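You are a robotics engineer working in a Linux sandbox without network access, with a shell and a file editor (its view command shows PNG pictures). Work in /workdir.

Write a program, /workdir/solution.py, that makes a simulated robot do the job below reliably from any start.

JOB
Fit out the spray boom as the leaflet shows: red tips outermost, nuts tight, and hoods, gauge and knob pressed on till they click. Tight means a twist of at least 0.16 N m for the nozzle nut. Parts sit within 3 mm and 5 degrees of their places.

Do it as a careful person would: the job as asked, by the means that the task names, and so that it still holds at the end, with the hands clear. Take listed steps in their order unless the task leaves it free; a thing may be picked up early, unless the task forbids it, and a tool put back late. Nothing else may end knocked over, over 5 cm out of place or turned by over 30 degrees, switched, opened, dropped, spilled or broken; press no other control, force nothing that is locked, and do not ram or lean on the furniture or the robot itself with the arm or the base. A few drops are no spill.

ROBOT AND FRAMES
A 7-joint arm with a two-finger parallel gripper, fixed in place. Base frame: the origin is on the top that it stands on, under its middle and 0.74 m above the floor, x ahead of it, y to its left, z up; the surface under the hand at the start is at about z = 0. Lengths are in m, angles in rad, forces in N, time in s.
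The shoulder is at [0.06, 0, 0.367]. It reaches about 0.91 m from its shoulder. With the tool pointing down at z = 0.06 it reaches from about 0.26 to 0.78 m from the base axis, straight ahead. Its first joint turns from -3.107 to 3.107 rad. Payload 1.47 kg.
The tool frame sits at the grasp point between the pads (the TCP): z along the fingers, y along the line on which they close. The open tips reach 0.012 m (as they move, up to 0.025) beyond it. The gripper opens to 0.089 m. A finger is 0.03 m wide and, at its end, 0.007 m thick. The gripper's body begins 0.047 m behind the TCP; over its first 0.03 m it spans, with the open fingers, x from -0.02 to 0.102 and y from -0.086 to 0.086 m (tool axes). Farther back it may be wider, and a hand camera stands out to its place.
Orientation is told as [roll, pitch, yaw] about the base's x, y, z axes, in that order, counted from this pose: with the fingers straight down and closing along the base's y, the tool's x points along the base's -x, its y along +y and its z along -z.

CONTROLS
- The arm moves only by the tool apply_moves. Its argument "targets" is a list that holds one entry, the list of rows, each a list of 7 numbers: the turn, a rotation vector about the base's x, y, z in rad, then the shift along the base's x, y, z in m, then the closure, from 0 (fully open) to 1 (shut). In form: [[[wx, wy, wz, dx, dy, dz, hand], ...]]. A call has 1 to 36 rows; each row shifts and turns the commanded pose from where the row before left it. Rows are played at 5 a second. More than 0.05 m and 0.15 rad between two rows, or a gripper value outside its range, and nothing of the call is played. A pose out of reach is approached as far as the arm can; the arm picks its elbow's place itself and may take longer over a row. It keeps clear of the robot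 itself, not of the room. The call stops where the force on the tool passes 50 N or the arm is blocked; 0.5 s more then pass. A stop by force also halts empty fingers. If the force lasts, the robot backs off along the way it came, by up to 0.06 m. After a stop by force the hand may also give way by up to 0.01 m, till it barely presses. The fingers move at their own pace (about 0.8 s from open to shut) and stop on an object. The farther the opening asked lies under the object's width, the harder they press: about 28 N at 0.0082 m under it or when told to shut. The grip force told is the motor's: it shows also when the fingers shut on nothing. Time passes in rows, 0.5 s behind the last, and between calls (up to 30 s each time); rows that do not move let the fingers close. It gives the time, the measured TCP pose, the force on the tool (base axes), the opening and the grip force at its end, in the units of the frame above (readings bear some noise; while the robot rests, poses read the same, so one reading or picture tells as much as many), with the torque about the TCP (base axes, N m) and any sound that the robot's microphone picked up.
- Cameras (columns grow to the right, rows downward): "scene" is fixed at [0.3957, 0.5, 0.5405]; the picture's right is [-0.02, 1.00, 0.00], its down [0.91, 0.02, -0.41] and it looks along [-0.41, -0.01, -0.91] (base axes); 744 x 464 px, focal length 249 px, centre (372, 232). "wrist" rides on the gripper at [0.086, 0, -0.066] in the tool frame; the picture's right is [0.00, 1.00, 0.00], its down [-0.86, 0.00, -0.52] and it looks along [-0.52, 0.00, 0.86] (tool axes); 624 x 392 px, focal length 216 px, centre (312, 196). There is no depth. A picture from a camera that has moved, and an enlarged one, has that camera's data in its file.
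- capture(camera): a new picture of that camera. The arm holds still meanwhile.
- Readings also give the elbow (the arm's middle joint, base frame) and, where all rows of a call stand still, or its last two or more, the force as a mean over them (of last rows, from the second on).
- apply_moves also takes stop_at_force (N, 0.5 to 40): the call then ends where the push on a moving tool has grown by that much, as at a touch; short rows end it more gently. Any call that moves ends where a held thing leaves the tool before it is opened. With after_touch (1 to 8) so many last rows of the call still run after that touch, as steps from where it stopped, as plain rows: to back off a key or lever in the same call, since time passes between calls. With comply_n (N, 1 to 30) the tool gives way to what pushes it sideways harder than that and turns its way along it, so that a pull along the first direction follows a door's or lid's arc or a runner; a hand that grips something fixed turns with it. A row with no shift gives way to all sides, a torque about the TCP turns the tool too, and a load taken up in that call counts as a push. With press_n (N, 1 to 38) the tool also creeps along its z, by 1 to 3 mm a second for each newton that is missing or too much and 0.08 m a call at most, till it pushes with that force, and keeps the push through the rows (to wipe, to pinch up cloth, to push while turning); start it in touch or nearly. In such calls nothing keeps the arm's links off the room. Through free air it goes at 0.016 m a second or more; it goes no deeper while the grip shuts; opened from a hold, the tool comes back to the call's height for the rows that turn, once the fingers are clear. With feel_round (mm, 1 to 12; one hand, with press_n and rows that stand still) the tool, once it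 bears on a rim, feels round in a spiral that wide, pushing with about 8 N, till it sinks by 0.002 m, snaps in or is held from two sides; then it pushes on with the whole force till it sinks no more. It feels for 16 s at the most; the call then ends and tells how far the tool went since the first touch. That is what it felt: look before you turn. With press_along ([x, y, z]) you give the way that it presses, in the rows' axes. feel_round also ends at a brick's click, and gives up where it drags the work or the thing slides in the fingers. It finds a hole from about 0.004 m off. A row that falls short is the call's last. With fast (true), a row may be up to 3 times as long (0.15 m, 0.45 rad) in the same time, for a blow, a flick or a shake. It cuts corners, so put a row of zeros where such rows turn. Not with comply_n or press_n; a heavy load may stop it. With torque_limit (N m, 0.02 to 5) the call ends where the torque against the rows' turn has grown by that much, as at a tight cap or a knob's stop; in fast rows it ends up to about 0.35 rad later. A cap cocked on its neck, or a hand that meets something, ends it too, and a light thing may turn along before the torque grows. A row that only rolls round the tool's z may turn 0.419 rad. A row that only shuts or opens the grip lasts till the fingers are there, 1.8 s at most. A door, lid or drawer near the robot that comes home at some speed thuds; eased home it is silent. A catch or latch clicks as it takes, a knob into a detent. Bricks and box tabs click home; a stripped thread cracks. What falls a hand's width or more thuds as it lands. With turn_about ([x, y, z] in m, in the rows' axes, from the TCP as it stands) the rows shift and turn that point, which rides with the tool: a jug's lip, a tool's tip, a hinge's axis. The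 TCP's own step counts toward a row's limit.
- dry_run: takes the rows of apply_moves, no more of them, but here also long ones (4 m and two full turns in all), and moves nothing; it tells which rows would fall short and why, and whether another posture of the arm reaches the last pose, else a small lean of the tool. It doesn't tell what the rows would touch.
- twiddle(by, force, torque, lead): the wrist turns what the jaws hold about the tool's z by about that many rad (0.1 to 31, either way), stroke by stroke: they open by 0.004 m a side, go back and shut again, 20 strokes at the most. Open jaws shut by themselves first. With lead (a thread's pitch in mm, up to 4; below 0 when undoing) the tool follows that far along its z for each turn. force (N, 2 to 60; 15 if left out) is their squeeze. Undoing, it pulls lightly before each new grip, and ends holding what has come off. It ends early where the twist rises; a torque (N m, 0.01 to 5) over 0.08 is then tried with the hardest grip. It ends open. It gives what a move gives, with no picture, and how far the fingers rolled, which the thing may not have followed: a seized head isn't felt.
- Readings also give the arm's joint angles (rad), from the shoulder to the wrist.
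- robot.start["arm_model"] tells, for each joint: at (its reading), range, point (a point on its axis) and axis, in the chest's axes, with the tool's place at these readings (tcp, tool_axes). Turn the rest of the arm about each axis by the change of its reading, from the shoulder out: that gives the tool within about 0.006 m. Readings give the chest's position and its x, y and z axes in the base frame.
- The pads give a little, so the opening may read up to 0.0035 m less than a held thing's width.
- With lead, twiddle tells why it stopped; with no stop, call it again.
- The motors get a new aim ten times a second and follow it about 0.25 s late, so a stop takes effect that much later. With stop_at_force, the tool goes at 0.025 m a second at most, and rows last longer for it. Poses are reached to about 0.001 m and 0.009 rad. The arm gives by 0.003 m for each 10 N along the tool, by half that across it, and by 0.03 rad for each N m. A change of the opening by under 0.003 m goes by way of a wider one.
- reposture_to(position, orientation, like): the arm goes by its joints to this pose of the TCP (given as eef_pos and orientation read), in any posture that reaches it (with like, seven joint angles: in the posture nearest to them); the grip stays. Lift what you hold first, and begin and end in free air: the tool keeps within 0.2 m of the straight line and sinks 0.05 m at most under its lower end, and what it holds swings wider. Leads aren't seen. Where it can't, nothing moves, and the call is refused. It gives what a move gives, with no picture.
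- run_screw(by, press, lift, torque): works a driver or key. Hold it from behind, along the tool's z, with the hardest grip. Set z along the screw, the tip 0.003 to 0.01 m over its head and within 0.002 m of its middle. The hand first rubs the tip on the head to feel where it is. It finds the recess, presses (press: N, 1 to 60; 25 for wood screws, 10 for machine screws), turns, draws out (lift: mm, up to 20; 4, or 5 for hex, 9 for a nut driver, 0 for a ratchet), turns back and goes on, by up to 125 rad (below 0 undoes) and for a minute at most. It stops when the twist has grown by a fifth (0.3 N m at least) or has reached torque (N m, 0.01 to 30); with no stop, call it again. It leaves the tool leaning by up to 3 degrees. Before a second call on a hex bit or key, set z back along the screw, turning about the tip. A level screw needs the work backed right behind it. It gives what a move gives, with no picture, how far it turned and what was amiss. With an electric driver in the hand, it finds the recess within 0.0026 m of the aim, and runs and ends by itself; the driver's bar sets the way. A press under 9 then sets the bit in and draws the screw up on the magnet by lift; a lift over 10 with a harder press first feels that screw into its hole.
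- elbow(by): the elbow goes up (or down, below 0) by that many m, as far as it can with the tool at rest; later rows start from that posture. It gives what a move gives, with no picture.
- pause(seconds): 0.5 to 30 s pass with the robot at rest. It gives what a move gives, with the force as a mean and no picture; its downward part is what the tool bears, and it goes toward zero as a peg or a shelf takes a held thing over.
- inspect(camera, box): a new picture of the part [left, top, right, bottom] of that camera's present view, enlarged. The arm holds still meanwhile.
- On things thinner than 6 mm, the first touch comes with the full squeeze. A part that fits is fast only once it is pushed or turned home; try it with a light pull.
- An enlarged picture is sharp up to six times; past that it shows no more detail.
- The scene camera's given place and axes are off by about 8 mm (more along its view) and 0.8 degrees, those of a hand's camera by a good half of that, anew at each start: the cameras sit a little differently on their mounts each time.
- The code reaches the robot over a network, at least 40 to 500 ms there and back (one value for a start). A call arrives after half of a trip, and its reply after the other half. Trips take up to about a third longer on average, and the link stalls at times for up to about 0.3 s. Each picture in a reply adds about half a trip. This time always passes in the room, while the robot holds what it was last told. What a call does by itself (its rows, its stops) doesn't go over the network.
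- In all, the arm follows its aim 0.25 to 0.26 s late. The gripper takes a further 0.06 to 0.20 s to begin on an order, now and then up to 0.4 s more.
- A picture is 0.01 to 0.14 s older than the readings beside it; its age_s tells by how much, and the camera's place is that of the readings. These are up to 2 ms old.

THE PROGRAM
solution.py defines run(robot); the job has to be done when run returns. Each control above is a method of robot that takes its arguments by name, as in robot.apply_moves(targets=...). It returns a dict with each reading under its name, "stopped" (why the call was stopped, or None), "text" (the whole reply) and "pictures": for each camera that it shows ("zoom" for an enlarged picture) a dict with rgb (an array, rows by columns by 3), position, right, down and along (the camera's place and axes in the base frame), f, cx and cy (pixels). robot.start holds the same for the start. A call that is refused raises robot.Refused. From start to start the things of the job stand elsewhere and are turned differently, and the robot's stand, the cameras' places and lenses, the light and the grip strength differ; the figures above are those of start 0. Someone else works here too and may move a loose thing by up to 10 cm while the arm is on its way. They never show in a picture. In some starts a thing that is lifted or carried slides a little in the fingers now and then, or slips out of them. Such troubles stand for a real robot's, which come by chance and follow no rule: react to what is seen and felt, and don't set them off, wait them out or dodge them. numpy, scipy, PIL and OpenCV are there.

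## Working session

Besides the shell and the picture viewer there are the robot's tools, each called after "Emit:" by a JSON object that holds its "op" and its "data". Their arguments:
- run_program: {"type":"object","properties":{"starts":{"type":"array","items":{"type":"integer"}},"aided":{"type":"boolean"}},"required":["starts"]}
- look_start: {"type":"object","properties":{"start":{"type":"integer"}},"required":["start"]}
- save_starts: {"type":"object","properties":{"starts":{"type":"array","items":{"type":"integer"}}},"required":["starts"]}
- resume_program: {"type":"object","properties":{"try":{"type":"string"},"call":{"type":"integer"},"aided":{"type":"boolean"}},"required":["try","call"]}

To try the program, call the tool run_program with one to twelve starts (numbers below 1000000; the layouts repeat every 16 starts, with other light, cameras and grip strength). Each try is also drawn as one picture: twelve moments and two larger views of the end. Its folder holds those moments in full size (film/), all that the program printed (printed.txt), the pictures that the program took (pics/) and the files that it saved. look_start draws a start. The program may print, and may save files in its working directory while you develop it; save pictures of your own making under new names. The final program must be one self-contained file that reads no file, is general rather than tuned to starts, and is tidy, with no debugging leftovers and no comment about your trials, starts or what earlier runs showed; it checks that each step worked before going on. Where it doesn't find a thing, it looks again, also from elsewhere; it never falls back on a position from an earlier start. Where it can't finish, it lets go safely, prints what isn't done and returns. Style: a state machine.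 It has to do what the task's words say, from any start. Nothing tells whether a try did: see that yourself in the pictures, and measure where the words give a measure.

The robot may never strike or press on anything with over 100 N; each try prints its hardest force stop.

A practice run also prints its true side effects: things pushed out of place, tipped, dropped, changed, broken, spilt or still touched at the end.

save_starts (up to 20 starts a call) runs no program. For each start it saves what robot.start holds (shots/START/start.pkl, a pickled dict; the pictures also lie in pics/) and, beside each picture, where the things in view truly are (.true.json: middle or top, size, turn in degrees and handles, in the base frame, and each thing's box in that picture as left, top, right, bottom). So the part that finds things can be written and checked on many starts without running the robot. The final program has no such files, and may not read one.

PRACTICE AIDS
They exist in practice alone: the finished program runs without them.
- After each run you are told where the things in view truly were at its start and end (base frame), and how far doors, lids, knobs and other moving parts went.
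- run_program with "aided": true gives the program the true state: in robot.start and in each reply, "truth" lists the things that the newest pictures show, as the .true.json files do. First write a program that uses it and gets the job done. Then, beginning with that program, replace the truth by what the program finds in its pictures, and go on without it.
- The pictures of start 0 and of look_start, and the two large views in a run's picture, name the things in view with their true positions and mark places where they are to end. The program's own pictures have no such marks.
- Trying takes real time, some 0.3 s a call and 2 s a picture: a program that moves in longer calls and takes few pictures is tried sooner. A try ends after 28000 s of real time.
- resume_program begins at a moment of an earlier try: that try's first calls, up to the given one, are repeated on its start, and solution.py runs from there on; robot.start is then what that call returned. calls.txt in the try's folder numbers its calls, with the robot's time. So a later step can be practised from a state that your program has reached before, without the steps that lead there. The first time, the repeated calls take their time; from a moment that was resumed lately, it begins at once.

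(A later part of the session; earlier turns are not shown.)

Emit:
{"op": "run_program", "data": {"starts": [3068,3069,3070,3071,3072,3073,3074,3075,3076,3077,3078,3079]}}

```text
start 3068: the program ran to its end; ended at 1609 s after 784 calls; force stops 0; side effects: none; picture: runs/056_start3068/film.png
truly, at the start (base frame, m): gauze strainer middle [0.3, -0.082, 0.013], turned 0.0 degrees; red spray tip middle [0.326, 0.092, 0.01], turned -39.0 degrees; gauze strainer middle [0.586, 0.075, 0.013], turned 178.0 degrees; blue spray tip middle [0.451, 0.064, 0.01], turned -10.0 degrees; gauze strainer middle [0.208, -0.149, 0.013], turned 87.0 degrees; blue spray tip middle [0.396, 0.004, 0.01], turned 173.0 degrees; gauze strainer middle [0.53, 0.108, 0.013], turned -142.0 degrees; red spray tip middle [0.124, -0.359, 0.01], turned -151.0 degrees; nozzle nut middle [0.527, 0.168, 0.011], turned 21.0 degrees; drift hood middle [0.294, 0.183, 0.025], turned 5.0 degrees; nozzle nut middle [0.544, 0.338, 0.011], turned 27.0 degrees; drift hood middle [0.656, 0.336, 0.025], turned 102.0 degrees; nozzle nut middle [0.146, -0.32, 0.011], turned 59.0 degrees; drift hood middle [0.347, -0.441, 0.025], turned -131.0 degrees; nozzle nut middle [-0.008, -0.306, 0.011], turned -173.0 degrees; drift hood middle [0.177, -0.524, 0.025], turned -63.0 degrees
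truly, at the end (base frame, m): blue spray tip middle [0.41, -0.057, 0.077], turned 24.0 degrees; blue spray tip middle [0.311, -0.156, 0.077], turned -178.0 degrees; red spray tip middle [0.212, -0.254, 0.077], turned -123.0 degrees; nozzle nut middle [0.41, -0.056, 0.068], turned -37.0 degrees; drift hood middle [0.509, 0.043, 0.068], turned -27.0 degrees; drift hood middle [0.41, -0.056, 0.068], turned 64.0 degrees; nozzle nut middle [0.212, -0.254, 0.069], turned 109.0 degrees; drift hood middle [0.311, -0.155, 0.068], turned -105.0 degrees; nozzle nut middle [0.311, -0.155, 0.068], turned 173.0 degrees; drift hood middle [0.212, -0.254, 0.068], turned -44.0 degrees; pressure gauge middle [0.36, -0.106, 0.064], turned 40.0 degrees; tap knob middle [0.417, -0.162, 0.065], turned -105.0 degrees; boom pipe middle [0.405, -0.15, 0.041], turned -135.0 degrees; leaflet middle [0.609, -0.274, 0.133], turned -125.0 degrees
The boom is fitted out.

start 3069: the program ran to its end; ended at 1450 s after 825 calls; force stops 0; side effects: none; picture: runs/056_start3069/film.png
truly, at the start (base frame, m): gauze strainer middle [0.285, 0.382, 0.013], turned -14.0 degrees; red spray tip middle [0.158, 0.253, 0.01], turned -178.0 degrees; gauze strainer middle [0.419, 0.499, 0.013], turned -94.0 degrees; blue spray tip middle [0.281, 0.285, 0.01], turned -30.0 degrees; gauze strainer middle [0.076, 0.555, 0.013], turned -49.0 degrees; blue spray tip middle [0.262, -0.282, 0.01], turned -26.0 degrees; gauze strainer middle [0.28, 0.242, 0.013], turned -109.0 degrees; red spray tip middle [0.247, 0.142, 0.01], turned -123.0 degrees; nozzle nut middle [0.432, 0.637, 0.011], turned 24.0 degrees; drift hood middle [0.149, 0.516, 0.025], turned -176.0 degrees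; nozzle nut middle [0.248, 0.458, 0.011], turned -67.0 degrees; drift hood middle [0.212, 0.734, 0.025], turned 35.0 degrees; nozzle nut middle [0.581, -0.125, 0.011], turned 26.0 degrees; drift hood middle [0.446, -0.136, 0.025], turned 11.0 degrees; nozzle nut middle [0.352, -0.089, 0.011], turned -10.0 degrees; drift hood middle [0.221, -0.119, 0.025], turned 103.0 degrees
truly, at the end (base frame, m): blue spray tip middle [0.33, 0.3, 0.077], turned 15.0 degrees; blue spray tip middle [0.33, 0.159, 0.077], turned 63.0 degrees; red spray tip middle [0.33, 0.019, 0.077], turned -128.0 degrees; nozzle nut middle [0.33, 0.44, 0.068], turned -59.0 degrees; drift hood middle [0.33, 0.44, 0.068], turned 163.0 degrees; nozzle nut middle [0.33, 0.3, 0.069], turned -31.0 degrees; drift hood middle [0.33, 0.3, 0.068], turned 7.0 degrees; nozzle nut middle [0.33, 0.16, 0.068], turned -11.0 degrees; drift hood middle [0.331, 0.02, 0.068], turned 33.0 degrees; drift hood middle [0.33, 0.16, 0.068], turned 167.0 degrees; pressure gauge middle [0.33, 0.23, 0.064], turned 36.0 degrees; tap knob middle [0.41, 0.23, 0.065], turned -104.0 degrees; boom pipe middle [0.393, 0.23, 0.041], turned -90.0 degrees; leaflet middle [0.63, 0.329, 0.133], turned -80.0 degrees
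The boom is fitted out.

start 3070: the program ran to its end; ended at 1451 s after 858 calls; force stops 0; side effects: none; picture: runs/056_start3070/film.png
truly, at the start (base frame, m): gauze strainer middle [0.738, 0.21, 0.013], turned 57.0 degrees; red spray tip middle [0.364, 0.162, 0.01], turned 154.0 degrees; gauze strainer middle [0.195, -0.03, 0.013], turned 178.0 degrees; gauze strainer middle [0.578, 0.071, 0.013], turned -42.0 degrees; blue spray tip middle [0.36, -0.035, 0.01], turned 68.0 degrees; gauze strainer middle [0.348, 0.292, 0.013], turned 127.0 degrees; red spray tip middle [0.014, -0.215, 0.01], turned -118.0 degrees; nozzle nut middle [0.418, 0.188, 0.011], turned -117.0 degrees; drift hood middle [0.656, 0.126, 0.025], turned -3.0 degrees; nozzle nut middle [0.392, 0.248, 0.011], turned -102.0 degrees; drift hood middle [0.616, 0.256, 0.025], turned 31.0 degrees; nozzle nut middle [0.074, -0.277, 0.011], turned 158.0 degrees; drift hood middle [0.163, -0.319, 0.025], turned 124.0 degrees; nozzle nut middle [0.303, -0.457, 0.011], turned 69.0 degrees; drift hood middle [0.066, -0.417, 0.025], turned 45.0 degrees; pressure gauge middle [0.412, 0.028, 0.018], turned -156.0 degrees
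truly, at the end (base frame, m): blue spray tip middle [0.41, -0.057, 0.077], turned -51.0 degrees; blue spray tip middle [0.31, -0.156, 0.077], turned -96.0 degrees; red spray tip middle [0.212, -0.255, 0.077], turned -73.0 degrees; drift hood middle [0.41, -0.057, 0.068], turned -24.0 degrees; nozzle nut middle [0.409, -0.057, 0.068], turned 154.0 degrees; drift hood middle [0.508, 0.042, 0.068], turned 13.0 degrees; nozzle nut middle [0.311, -0.156, 0.068], turned 119.0 degrees; drift hood middle [0.311, -0.156, 0.068], turned -145.0 degrees; nozzle nut middle [0.212, -0.255, 0.068], turned 76.0 degrees; drift hood middle [0.212, -0.255, 0.068], turned 76.0 degrees; pressure gauge middle [0.36, -0.106, 0.064], turned -98.0 degrees; tap knob middle [0.417, -0.163, 0.065], turned -81.0 degrees; boom pipe middle [0.405, -0.151, 0.041], turned -135.0 degrees; leaflet middle [0.552, -0.354, 0.133], turned -133.0 degrees
The boom is fitted out.

start 3071: the program ran to its end; ended at 1410 s after 807 calls; force stops 0; side effects: none; picture: runs/056_start3071/film.png
truly, at the start (base frame, m): gauze strainer middle [0.454, 0.218, 0.013], turned -25.0 degrees; red spray tip middle [0.17, -0.044, 0.01], turned -49.0 degrees; gauze strainer middle [0.76, 0.065, 0.013], turned -130.0 degrees; blue spray tip middle [0.156, -0.181, 0.01], turned 43.0 degrees; gauze strainer middle [0.789, 0.121, 0.013], turned -138.0 degrees; blue spray tip middle [0.128, -0.285, 0.01], turned 54.0 degrees; gauze strainer middle [0.433, 0.035, 0.013], turned -118.0 degrees; red spray tip middle [0.269, -0.087, 0.01], turned 165.0 degrees; nozzle nut middle [0.767, 0.331, 0.011], turned 121.0 degrees; drift hood middle [0.499, 0.281, 0.025], turned 82.0 degrees; nozzle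 nut middle [0.486, 0.095, 0.011], turned 85.0 degrees; drift hood middle [0.626, 0.242, 0.025], turned -69.0 degrees; nozzle nut middle [0.322, -0.342, 0.011], turned -44.0 degrees; drift hood middle [0.395, -0.391, 0.025], turned 71.0 degrees; nozzle nut middle [0.222, -0.26, 0.011], turned 16.0 degrees; drift hood middle [0.161, -0.435, 0.025], turned -123.0 degrees
truly, at the end (base frame, m): blue spray tip middle [0.481, 0.013, 0.077], turned 107.0 degrees; blue spray tip middle [0.382, -0.085, 0.077], turned 116.0 degrees; red spray tip middle [0.282, -0.183, 0.077], turned 162.0 degrees; nozzle nut middle [0.58, 0.113, 0.068], turned 17.0 degrees; drift hood middle [0.58, 0.113, 0.068], turned 62.0 degrees; nozzle nut middle [0.481, 0.014, 0.069], turned 130.0 degrees; drift hood middle [0.481, 0.014, 0.068], turned -98.0 degrees; nozzle nut middle [0.282, -0.183, 0.069], turned -46.0 degrees; drift hood middle [0.382, -0.085, 0.068], turned 107.0 degrees; nozzle nut middle [0.382, -0.085, 0.069], turned 89.0 degrees; drift hood middle [0.282, -0.183, 0.068], turned -85.0 degrees; pressure gauge middle [0.431, -0.035, 0.064], turned 97.0 degrees; tap knob middle [0.488, -0.092, 0.065], turned 166.0 degrees; boom pipe middle [0.476, -0.08, 0.041], turned -135.0 degrees; leaflet middle [0.651, -0.212, 0.133], turned -130.0 degrees
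The boom is fitted out.

start 3072: the program ran to its end; ended at 1651 s after 1138 calls; force stops 1, the hardest at 67 N; side effects: none; picture: runs/056_start3072/film.png
truly, at the start (base frame, m): gauze strainer middle [0.435, 0.566, 0.013], turned -162.0 degrees; red spray tip middle [0.09, 0.33, 0.01], turned 85.0 degrees; gauze strainer middle [0.188, 0.745, 0.013], turned 49.0 degrees; blue spray tip middle [0.278, 0.463, 0.01], turned 63.0 degrees; gauze strainer middle [0.277, 0.352, 0.013], turned -41.0 degrees; gauze strainer middle [0.156, 0.345, 0.013], turned -23.0 degrees; red spray tip middle [0.275, 0.221, 0.01], turned 106.0 degrees; nozzle nut middle [0.407, 0.682, 0.011], turned -34.0 degrees; drift hood middle [0.337, 0.58, 0.025], turned 124.0 degrees; nozzle nut middle [0.154, 0.701, 0.011], turned -168.0 degrees; drift hood middle [0.113, 0.426, 0.025], turned 133.0 degrees; nozzle nut middle [0.266, -0.221, 0.011], turned 39.0 degrees; drift hood middle [0.378, -0.055, 0.025], turned -90.0 degrees; nozzle nut middle [0.224, -0.165, 0.011], turned -176.0 degrees; drift hood middle [0.289, -0.083, 0.025], turned -106.0 degrees; pressure gauge middle [0.273, 0.132, 0.018], turned -2.0 degrees
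truly, at the end (base frame, m): red spray tip middle [0.331, 0.49, 0.077], turned 63.0 degrees; blue spray tip middle [0.331, 0.349, 0.077], turned 121.0 degrees; blue spray tip middle [0.414, 0.138, 0.008], turned 160.0 degrees; gauze strainer middle [0.331, 0.21, 0.06], turned -124.0 degrees; red spray tip middle [0.332, 0.069, 0.077], turned 111.0 degrees; nozzle nut middle [0.407, 0.682, 0.011], turned -34.0 degrees; drift hood middle [0.337, 0.58, 0.025], turned 124.0 degrees; nozzle nut middle [0.154, 0.701, 0.011], turned -168.0 degrees; drift hood middle [0.113, 0.426, 0.025], turned 133.0 degrees; nozzle nut middle [0.266, -0.221, 0.011], turned 39.0 degrees; nozzle nut middle [0.224, -0.165, 0.011], turned -176.0 degrees; drift hood middle [0.289, -0.083, 0.025], turned -106.0 degrees; pressure gauge middle [0.273, 0.132, 0.018], turned -2.0 degrees; boom pipe middle [0.394, 0.279, 0.041], turned -90.0 degrees; leaflet middle [0.615, 0.238, 0.133], turned -85.0 degrees
pick: the part is not between the fingers
pick: the part has slipped out of the fingers
pick: something is under the fingers
search: the arm was stopped on its way (the force on the tool passed its limit at 67 N (the readings are from after the stop); the commanded pose is now the measured one)
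pick: something is under the fingers
pick: something is under the fingers
carry: the part has slipped out of the fingers
Not done: blue tip on nozzle 2, nut on nozzle 1, nut on nozzle 2, nut on nozzle 3, nut on nozzle 4, hood on nozzle 1, hood on nozzle 2, hood on nozzle 3, hood on nozzle 4, gauge on tee, knob on tap

start 3073: the program ran to its end; ended at 1605 s after 817 calls; force stops 0; side effects: none; picture: runs/056_start3073/film.png
truly, at the start (base frame, m): gauze strainer middle [0.672, 0.08, 0.013], turned 143.0 degrees; red spray tip middle [0.308, -0.02, 0.01], turned 10.0 degrees; gauze strainer middle [0.622, 0.185, 0.013], turned -83.0 degrees; gauze strainer middle [0.508, 0.177, 0.013], turned -84.0 degrees; blue spray tip middle [0.336, 0.008, 0.01], turned -106.0 degrees; gauze strainer middle [0.365, 0.065, 0.013], turned 165.0 degrees; red spray tip middle [0.294, 0.023, 0.01], turned -72.0 degrees; nozzle nut middle [0.688, 0.308, 0.011], turned -96.0 degrees; drift hood middle [0.522, 0.299, 0.025], turned 173.0 degrees; nozzle nut middle [0.312, 0.274, 0.011], turned -91.0 degrees; drift hood middle [0.742, 0.137, 0.025], turned 56.0 degrees; nozzle nut middle [0.041, -0.335, 0.011], turned 40.0 degrees; drift hood middle [0.057, -0.233, 0.025], turned -110.0 degrees; nozzle nut middle [0.211, -0.315, 0.011], turned 63.0 degrees; drift hood middle [-0.065, -0.349, 0.025], turned -14.0 degrees; pressure gauge middle [0.143, -0.294, 0.018], turned -52.0 degrees
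truly, at the end (base frame, m): blue spray tip middle [0.41, 0.014, 0.077], turned -117.0 degrees; blue spray tip middle [0.311, -0.084, 0.077], turned -82.0 degrees; red spray tip middle [0.212, -0.183, 0.077], turned -81.0 degrees; drift hood middle [0.509, 0.113, 0.068], turned 153.0 degrees; nozzle nut middle [0.41, 0.014, 0.068], turned 133.0 degrees; drift hood middle [0.41, 0.014, 0.068], turned 44.0 degrees; nozzle nut middle [0.311, -0.085, 0.069], turned 121.0 degrees; drift hood middle [0.311, -0.085, 0.068], turned -34.0 degrees; nozzle nut middle [0.212, -0.184, 0.068], turned -87.0 degrees; drift hood middle [0.212, -0.184, 0.068], turned 45.0 degrees; pressure gauge middle [0.36, -0.035, 0.064], turned 33.0 degrees; tap knob middle [0.417, -0.092, 0.065], turned 72.0 degrees; boom pipe middle [0.405, -0.08, 0.041], turned -135.0 degrees; leaflet middle [0.541, -0.289, 0.133], turned -145.0 degrees
The boom is fitted out.

start 3074: the program ran to its end; ended at 1777 s after 812 calls; force stops 0; side effects: none; picture: runs/056_start3074/film.png
truly, at the start (base frame, m): gauze strainer middle [0.509, 0.346, 0.013], turned -9.0 degrees; red spray tip middle [0.134, -0.194, 0.01], turned -73.0 degrees; gauze strainer middle [0.32, 0.289, 0.013], turned -104.0 degrees; blue spray tip middle [0.487, 0.165, 0.01], turned 151.0 degrees; gauze strainer middle [0.716, 0.205, 0.013], turned -119.0 degrees; gauze strainer middle [0.432, 0.107, 0.013], turned 134.0 degrees; red spray tip middle [0.385, -0.318, 0.01], turned -153.0 degrees; nozzle nut middle [0.659, 0.274, 0.011], turned -86.0 degrees; drift hood middle [0.81, 0.217, 0.025], turned 72.0 degrees; nozzle nut middle [0.461, 0.397, 0.011], turned -103.0 degrees; drift hood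 middle [0.55, 0.444, 0.025], turned -169.0 degrees; nozzle nut middle [0.147, -0.28, 0.011], turned 25.0 degrees; drift hood middle [0.206, -0.219, 0.025], turned 106.0 degrees; nozzle nut middle [0.179, 0.067, 0.011], turned 170.0 degrees; drift hood middle [0.076, -0.312, 0.025], turned -75.0 degrees; pressure gauge middle [0.371, 0.187, 0.018], turned -166.0 degrees
truly, at the end (base frame, m): blue spray tip middle [0.481, 0.084, 0.077], turned -150.0 degrees; blue spray tip middle [0.382, -0.014, 0.077], turned 17.0 degrees; drift hood middle [0.481, 0.085, 0.068], turned 66.0 degrees; nozzle nut middle [0.481, 0.085, 0.068], turned 134.0 degrees; drift hood middle [0.58, 0.183, 0.068], turned 168.0 degrees; nozzle nut middle [0.382, -0.014, 0.069], turned 134.0 degrees; drift hood middle [0.382, -0.014, 0.068], turned 160.0 degrees; nozzle nut middle [0.282, -0.113, 0.068], turned 62.0 degrees; drift hood middle [0.282, -0.113, 0.068], turned -12.0 degrees; pressure gauge middle [0.431, 0.035, 0.064], turned 171.0 degrees; tap knob middle [0.488, -0.022, 0.065], turned 58.0 degrees; boom pipe middle [0.476, -0.009, 0.041], turned -135.0 degrees; leaflet middle [0.656, -0.152, 0.133], turned -133.0 degrees
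The boom is fitted out.

start 3075: the program ran to its end; ended at 1705 s after 868 calls; force stops 0; side effects: none; picture: runs/056_start3075/film.png
truly, at the start (base frame, m): gauze strainer middle [0.602, 0.247, 0.013], turned 165.0 degrees; red spray tip middle [0.402, 0.071, 0.01], turned -4.0 degrees; gauze strainer middle [0.424, 0.33, 0.013], turned -140.0 degrees; blue spray tip middle [0.345, 0.23, 0.01], turned 35.0 degrees; gauze strainer middle [0.71, 0.204, 0.013], turned -79.0 degrees; blue spray tip middle [0.212, -0.094, 0.01], turned -145.0 degrees; gauze strainer middle [0.393, 0.248, 0.013], turned 20.0 degrees; red spray tip middle [0.152, -0.092, 0.01], turned 116.0 degrees; nozzle nut middle [0.413, 0.383, 0.011], turned -48.0 degrees; drift hood middle [0.695, 0.326, 0.025], turned 44.0 degrees; nozzle nut middle [0.495, 0.175, 0.011], turned 48.0 degrees; drift hood middle [0.776, 0.235, 0.025], turned -122.0 degrees; nozzle nut middle [0.34, -0.341, 0.011], turned -69.0 degrees; drift hood middle [0.187, -0.206, 0.025], turned 128.0 degrees; nozzle nut middle [0.088, -0.15, 0.011], turned -24.0 degrees; drift hood middle [0.167, -0.325, 0.025], turned -61.0 degrees
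truly, at the end (base frame, m): blue spray tip middle [0.481, 0.085, 0.077], turned 9.0 degrees; red spray tip middle [0.282, -0.113, 0.077], turned 79.0 degrees; nozzle nut middle [0.481, 0.085, 0.069], turned -78.0 degrees; drift hood middle [0.58, 0.184, 0.068], turned 36.0 degrees; drift hood middle [0.481, 0.085, 0.068], turned -126.0 degrees; nozzle nut middle [0.283, -0.113, 0.069], turned 23.0 degrees; drift hood middle [0.382, -0.014, 0.068], turned -177.0 degrees; nozzle nut middle [0.382, -0.014, 0.068], turned 14.0 degrees; drift hood middle [0.283, -0.113, 0.068], turned -13.0 degrees; pressure gauge middle [0.431, 0.035, 0.064], turned -74.0 degrees; tap knob middle [0.488, -0.021, 0.065], turned -23.0 degrees; boom pipe middle [0.476, -0.009, 0.041], turned -135.0 degrees; leaflet middle [0.603, -0.215, 0.133], turned -144.0 degrees
pick: the part has slipped out of the fingers
The boom is fitted out.

start 3076: the program ran to its end; ended at 1601 s after 792 calls; force stops 0; side effects: none; picture: runs/056_start3076/film.png
truly, at the start (base frame, m): gauze strainer middle [0.556, -0.284, 0.013], turned -29.0 degrees; red spray tip middle [0.069, -0.491, 0.01], turned -62.0 degrees; gauze strainer middle [0.629, -0.306, 0.013], turned 144.0 degrees; blue spray tip middle [0.181, -0.21, 0.01], turned 29.0 degrees; gauze strainer middle [0.346, -0.231, 0.013], turned 65.0 degrees; blue spray tip middle [-0.226, -0.336, 0.01], turned -129.0 degrees; gauze strainer middle [0.385, -0.162, 0.018], turned -138.0 degrees; red spray tip middle [0.274, -0.119, 0.007], turned -2.0 degrees; nozzle nut middle [0.77, -0.18, 0.011], turned 40.0 degrees; drift hood middle [0.456, 0.022, 0.025], turned -140.0 degrees; nozzle nut middle [0.625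, -0.361, 0.011], turned -87.0 degrees; drift hood middle [0.667, -0.163, 0.025], turned -37.0 degrees; nozzle nut middle [0.095, -0.222, 0.011], turned 52.0 degrees; drift hood middle [-0.005, -0.195, 0.025], turned -81.0 degrees; nozzle nut middle [-0.192, -0.409, 0.011], turned 83.0 degrees; drift hood middle [-0.07, -0.308, 0.025], turned -75.0 degrees
truly, at the end (base frame, m): red spray tip middle [0.49, -0.279, 0.077], turned -3.0 degrees; blue spray tip middle [0.35, -0.279, 0.077], turned 87.0 degrees; blue spray tip middle [0.21, -0.279, 0.077], turned -61.0 degrees; red spray tip middle [0.07, -0.28, 0.077], turned 62.0 degrees; nozzle nut middle [0.49, -0.279, 0.068], turned 116.0 degrees; drift hood middle [0.35, -0.279, 0.068], turned 171.0 degrees; nozzle nut middle [0.35, -0.279, 0.068], turned -152.0 degrees; drift hood middle [0.49, -0.279, 0.068], turned -55.0 degrees; nozzle nut middle [0.07, -0.28, 0.068], turned -57.0 degrees; drift hood middle [0.21, -0.279, 0.068], turned -36.0 degrees; nozzle nut middle [0.21, -0.279, 0.068], turned 58.0 degrees; drift hood middle [0.07, -0.28, 0.068], turned -49.0 degrees; pressure gauge middle [0.28, -0.279, 0.064], turned -139.0 degrees; tap knob middle [0.28, -0.359, 0.065], turned 161.0 degrees; boom pipe middle [0.28, -0.342, 0.041], turned -180.0 degrees; leaflet middle [0.344, -0.566, 0.133], turned -173.0 degrees
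The boom is fitted out.

start 3077: the program ran to its end; ended at 1477 s after 798 calls; force stops 0; side effects: none; picture: runs/056_start3077/film.png
truly, at the start (base frame, m): gauze strainer middle [0.557, 0.158, 0.013], turned 88.0 degrees; red spray tip middle [0.335, -0.024, 0.007], turned 69.0 degrees; gauze strainer middle [0.668, 0.292, 0.013], turned 101.0 degrees; blue spray tip middle [0.508, 0.186, 0.01], turned -122.0 degrees; gauze strainer middle [0.322, 0.197, 0.013], turned -176.0 degrees; blue spray tip middle [0.207, -0.166, 0.01], turned -53.0 degrees; gauze strainer middle [0.648, 0.123, 0.013], turned 170.0 degrees; red spray tip middle [0.19, -0.251, 0.01], turned -46.0 degrees; nozzle nut middle [0.797, 0.17, 0.011], turned 162.0 degrees; drift hood middle [0.454, 0.303, 0.025], turned -18.0 degrees; nozzle nut middle [0.547, 0.219, 0.011], turned 131.0 degrees; drift hood middle [0.658, 0.208, 0.025], turned -75.0 degrees; nozzle nut middle [0.126, -0.19, 0.011], turned -179.0 degrees; drift hood middle [0.095, -0.416, 0.025], turned 79.0 degrees; nozzle nut middle [0.352, -0.469, 0.011], turned 167.0 degrees; drift hood middle [0.19, -0.384, 0.025], turned -55.0 degrees
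truly, at the end (base frame, m): red spray tip middle [0.246, -0.219, 0.077], turned 134.0 degrees; blue spray tip middle [0.445, -0.022, 0.077], turned -149.0 degrees; blue spray tip middle [0.345, -0.12, 0.077], turned -50.0 degrees; nozzle nut middle [0.445, -0.021, 0.068], turned 54.0 degrees; drift hood middle [0.445, -0.021, 0.068], turned -58.0 degrees; nozzle nut middle [0.544, 0.078, 0.068], turned 25.0 degrees; drift hood middle [0.544, 0.078, 0.068], turned -84.0 degrees; nozzle nut middle [0.247, -0.219, 0.068], turned 173.0 degrees; drift hood middle [0.346, -0.12, 0.068], turned 142.0 degrees; nozzle nut middle [0.346, -0.12, 0.068], turned -104.0 degrees; drift hood middle [0.247, -0.219, 0.068], turned -34.0 degrees; pressure gauge middle [0.395, -0.071, 0.064], turned -15.0 degrees; tap knob middle [0.452, -0.127, 0.065], turned 103.0 degrees; boom pipe middle [0.44, -0.115, 0.041], turned -135.0 degrees; leaflet middle [0.561, -0.285, 0.133], turned -136.0 degrees
The boom is fitted out.

start 3078: the program ran to its end; ended at 1524 s after 859 calls; force stops 0; side effects: none; picture: runs/056_start3078/film.png
truly, at the start (base frame, m): gauze strainer middle [0.594, 0.248, 0.013], turned -33.0 degrees; red spray tip middle [0.375, -0.024, 0.01], turned -54.0 degrees; gauze strainer middle [0.294, 0.194, 0.013], turned 58.0 degrees; blue spray tip middle [0.405, 0.005, 0.01], turned -168.0 degrees; gauze strainer middle [0.457, 0.073, 0.013], turned 1.0 degrees; blue spray tip middle [0.123, -0.373, 0.01], turned 142.0 degrees; gauze strainer middle [0.481, 0.238, 0.013], turned 97.0 degrees; red spray tip middle [0.205, 0.044, 0.01], turned 107.0 degrees; nozzle nut middle [0.786, 0.015, 0.011], turned 27.0 degrees; drift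 hood middle [0.514, 0.157, 0.025], turned 90.0 degrees; nozzle nut middle [0.799, 0.137, 0.011], turned 156.0 degrees; drift hood middle [0.638, 0.121, 0.025], turned 158.0 degrees; nozzle nut middle [0.122, -0.29, 0.011], turned 143.0 degrees; drift hood middle [0.199, -0.364, 0.025], turned 139.0 degrees; nozzle nut middle [0.012, -0.344, 0.011], turned -32.0 degrees; drift hood middle [0.365, -0.482, 0.025], turned 18.0 degrees
truly, at the end (base frame, m): blue spray tip middle [0.41, -0.057, 0.077], turned -134.0 degrees; blue spray tip middle [0.311, -0.156, 0.077], turned -170.0 degrees; red spray tip middle [0.212, -0.254, 0.077], turned 31.0 degrees; nozzle nut middle [0.41, -0.056, 0.068], turned 42.0 degrees; drift hood middle [0.41, -0.056, 0.068], turned 65.0 degrees; nozzle nut middle [0.311, -0.155, 0.068], turned 134.0 degrees; drift hood middle [0.212, -0.255, 0.068], turned 166.0 degrees; nozzle nut middle [0.212, -0.255, 0.069], turned 1.0 degrees; drift hood middle [0.311, -0.155, 0.068], turned 56.0 degrees; pressure gauge middle [0.36, -0.106, 0.064], turned 65.0 degrees; tap knob middle [0.417, -0.163, 0.065], turned -21.0 degrees; boom pipe middle [0.405, -0.15, 0.041], turned -135.0 degrees; leaflet middle [0.592, -0.323, 0.133], turned -129.0 degrees
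The boom is fitted out.

start 3079: the program ran to its end; ended at 1398 s after 796 calls; force stops 0; side effects: none; picture: runs/056_start3079/film.png
truly, at the start (base frame, m): gauze strainer middle [0.694, -0.317, 0.013], turned -177.0 degrees; red spray tip middle [0.107, -0.365, 0.01], turned 79.0 degrees; gauze strainer middle [0.475, -0.224, 0.013], turned 179.0 degrees; blue spray tip middle [0.525, -0.061, 0.01], turned -149.0 degrees; gauze strainer middle [0.651, -0.246, 0.013], turned 2.0 degrees; blue spray tip middle [0.166, -0.233, 0.01], turned 178.0 degrees; gauze strainer middle [0.589, -0.037, 0.013], turned 121.0 degrees; red spray tip middle [0.273, -0.229, 0.01], turned -60.0 degrees; nozzle nut middle [0.78, -0.129, 0.011], turned 21.0 degrees; drift hood middle [0.653, -0.174, 0.025], turned 148.0 degrees; nozzle nut middle [0.331, -0.216, 0.011], turned -161.0 degrees; drift hood middle [0.682, -0.396, 0.025], turned -47.0 degrees; nozzle nut middle [0.091, -0.263, 0.011], turned -139.0 degrees; drift hood middle [0.018, -0.412, 0.025], turned -33.0 degrees; nozzle nut middle [-0.058, -0.182, 0.011], turned 12.0 degrees; drift hood middle [0.009, -0.32, 0.025], turned -108.0 degrees
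truly, at the end (base frame, m): red spray tip middle [0.59, -0.279, 0.077], turned -159.0 degrees; blue spray tip middle [0.45, -0.28, 0.077], turned -177.0 degrees; blue spray tip middle [0.31, -0.28, 0.077], turned -140.0 degrees; red spray tip middle [0.17, -0.279, 0.077], turned -42.0 degrees; nozzle nut middle [0.59, -0.279, 0.069], turned -129.0 degrees; drift hood middle [0.45, -0.279, 0.068], turned 130.0 degrees; nozzle nut middle [0.31, -0.279, 0.068], turned 138.0 degrees; drift hood middle [0.59, -0.279, 0.068], turned -32.0 degrees; nozzle nut middle [0.45, -0.279, 0.068], turned -88.0 degrees; drift hood middle [0.17, -0.279, 0.068], turned -7.0 degrees; nozzle nut middle [0.17, -0.279, 0.069], turned 52.0 degrees; drift hood middle [0.31, -0.279, 0.068], turned -62.0 degrees; pressure gauge middle [0.38, -0.279, 0.064], turned -47.0 degrees; tap knob middle [0.38, -0.359, 0.065], turned 117.0 degrees; boom pipe middle [0.38, -0.342, 0.041], turned -180.0 degrees; leaflet middle [0.284, -0.592, 0.133], turned -175.0 degrees
The boom is fitted out.
```

View /workdir/runs/056_start3072/film.png

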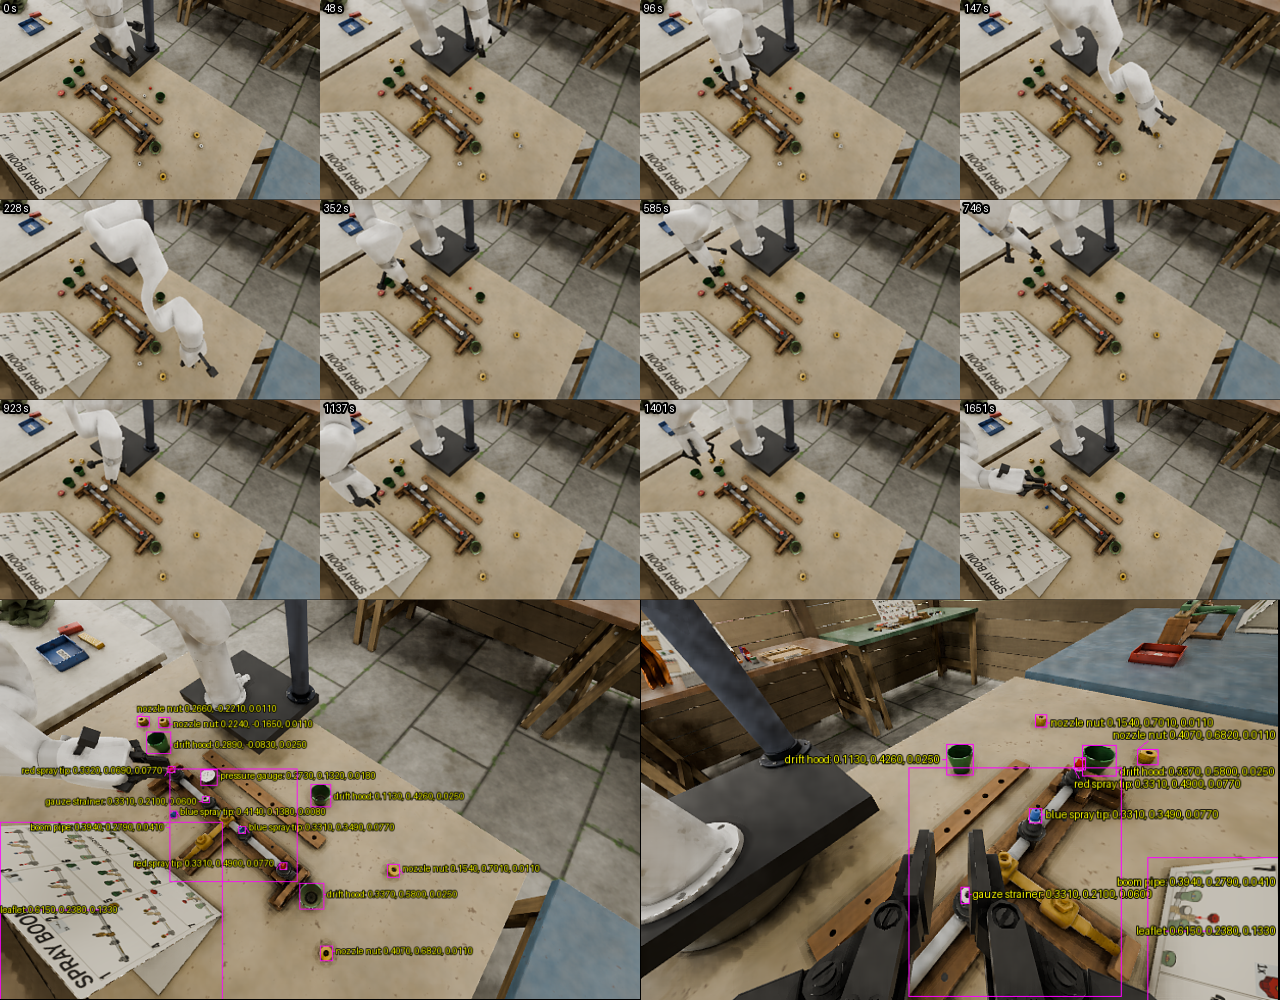

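```bash
cd /workdir && ls runs/056_start3072 | head; ls runs/056_start3072/pics | wc -l; grep -n -i -E "stop|thud|left the|slip" runs/056_start3072/calls.txt | grep -v stop_at_force | cut -c1-250 | head -30; sed -n 1,3p runs/056_start3072/calls.txt | cut -c1-300
```

```text
calls.txt
film
film.png
pics
printed.txt
solution.py
566
1 0.8 s apply_moves
2 5.5 s reposture_to
3 6.3 s apply_moves
```

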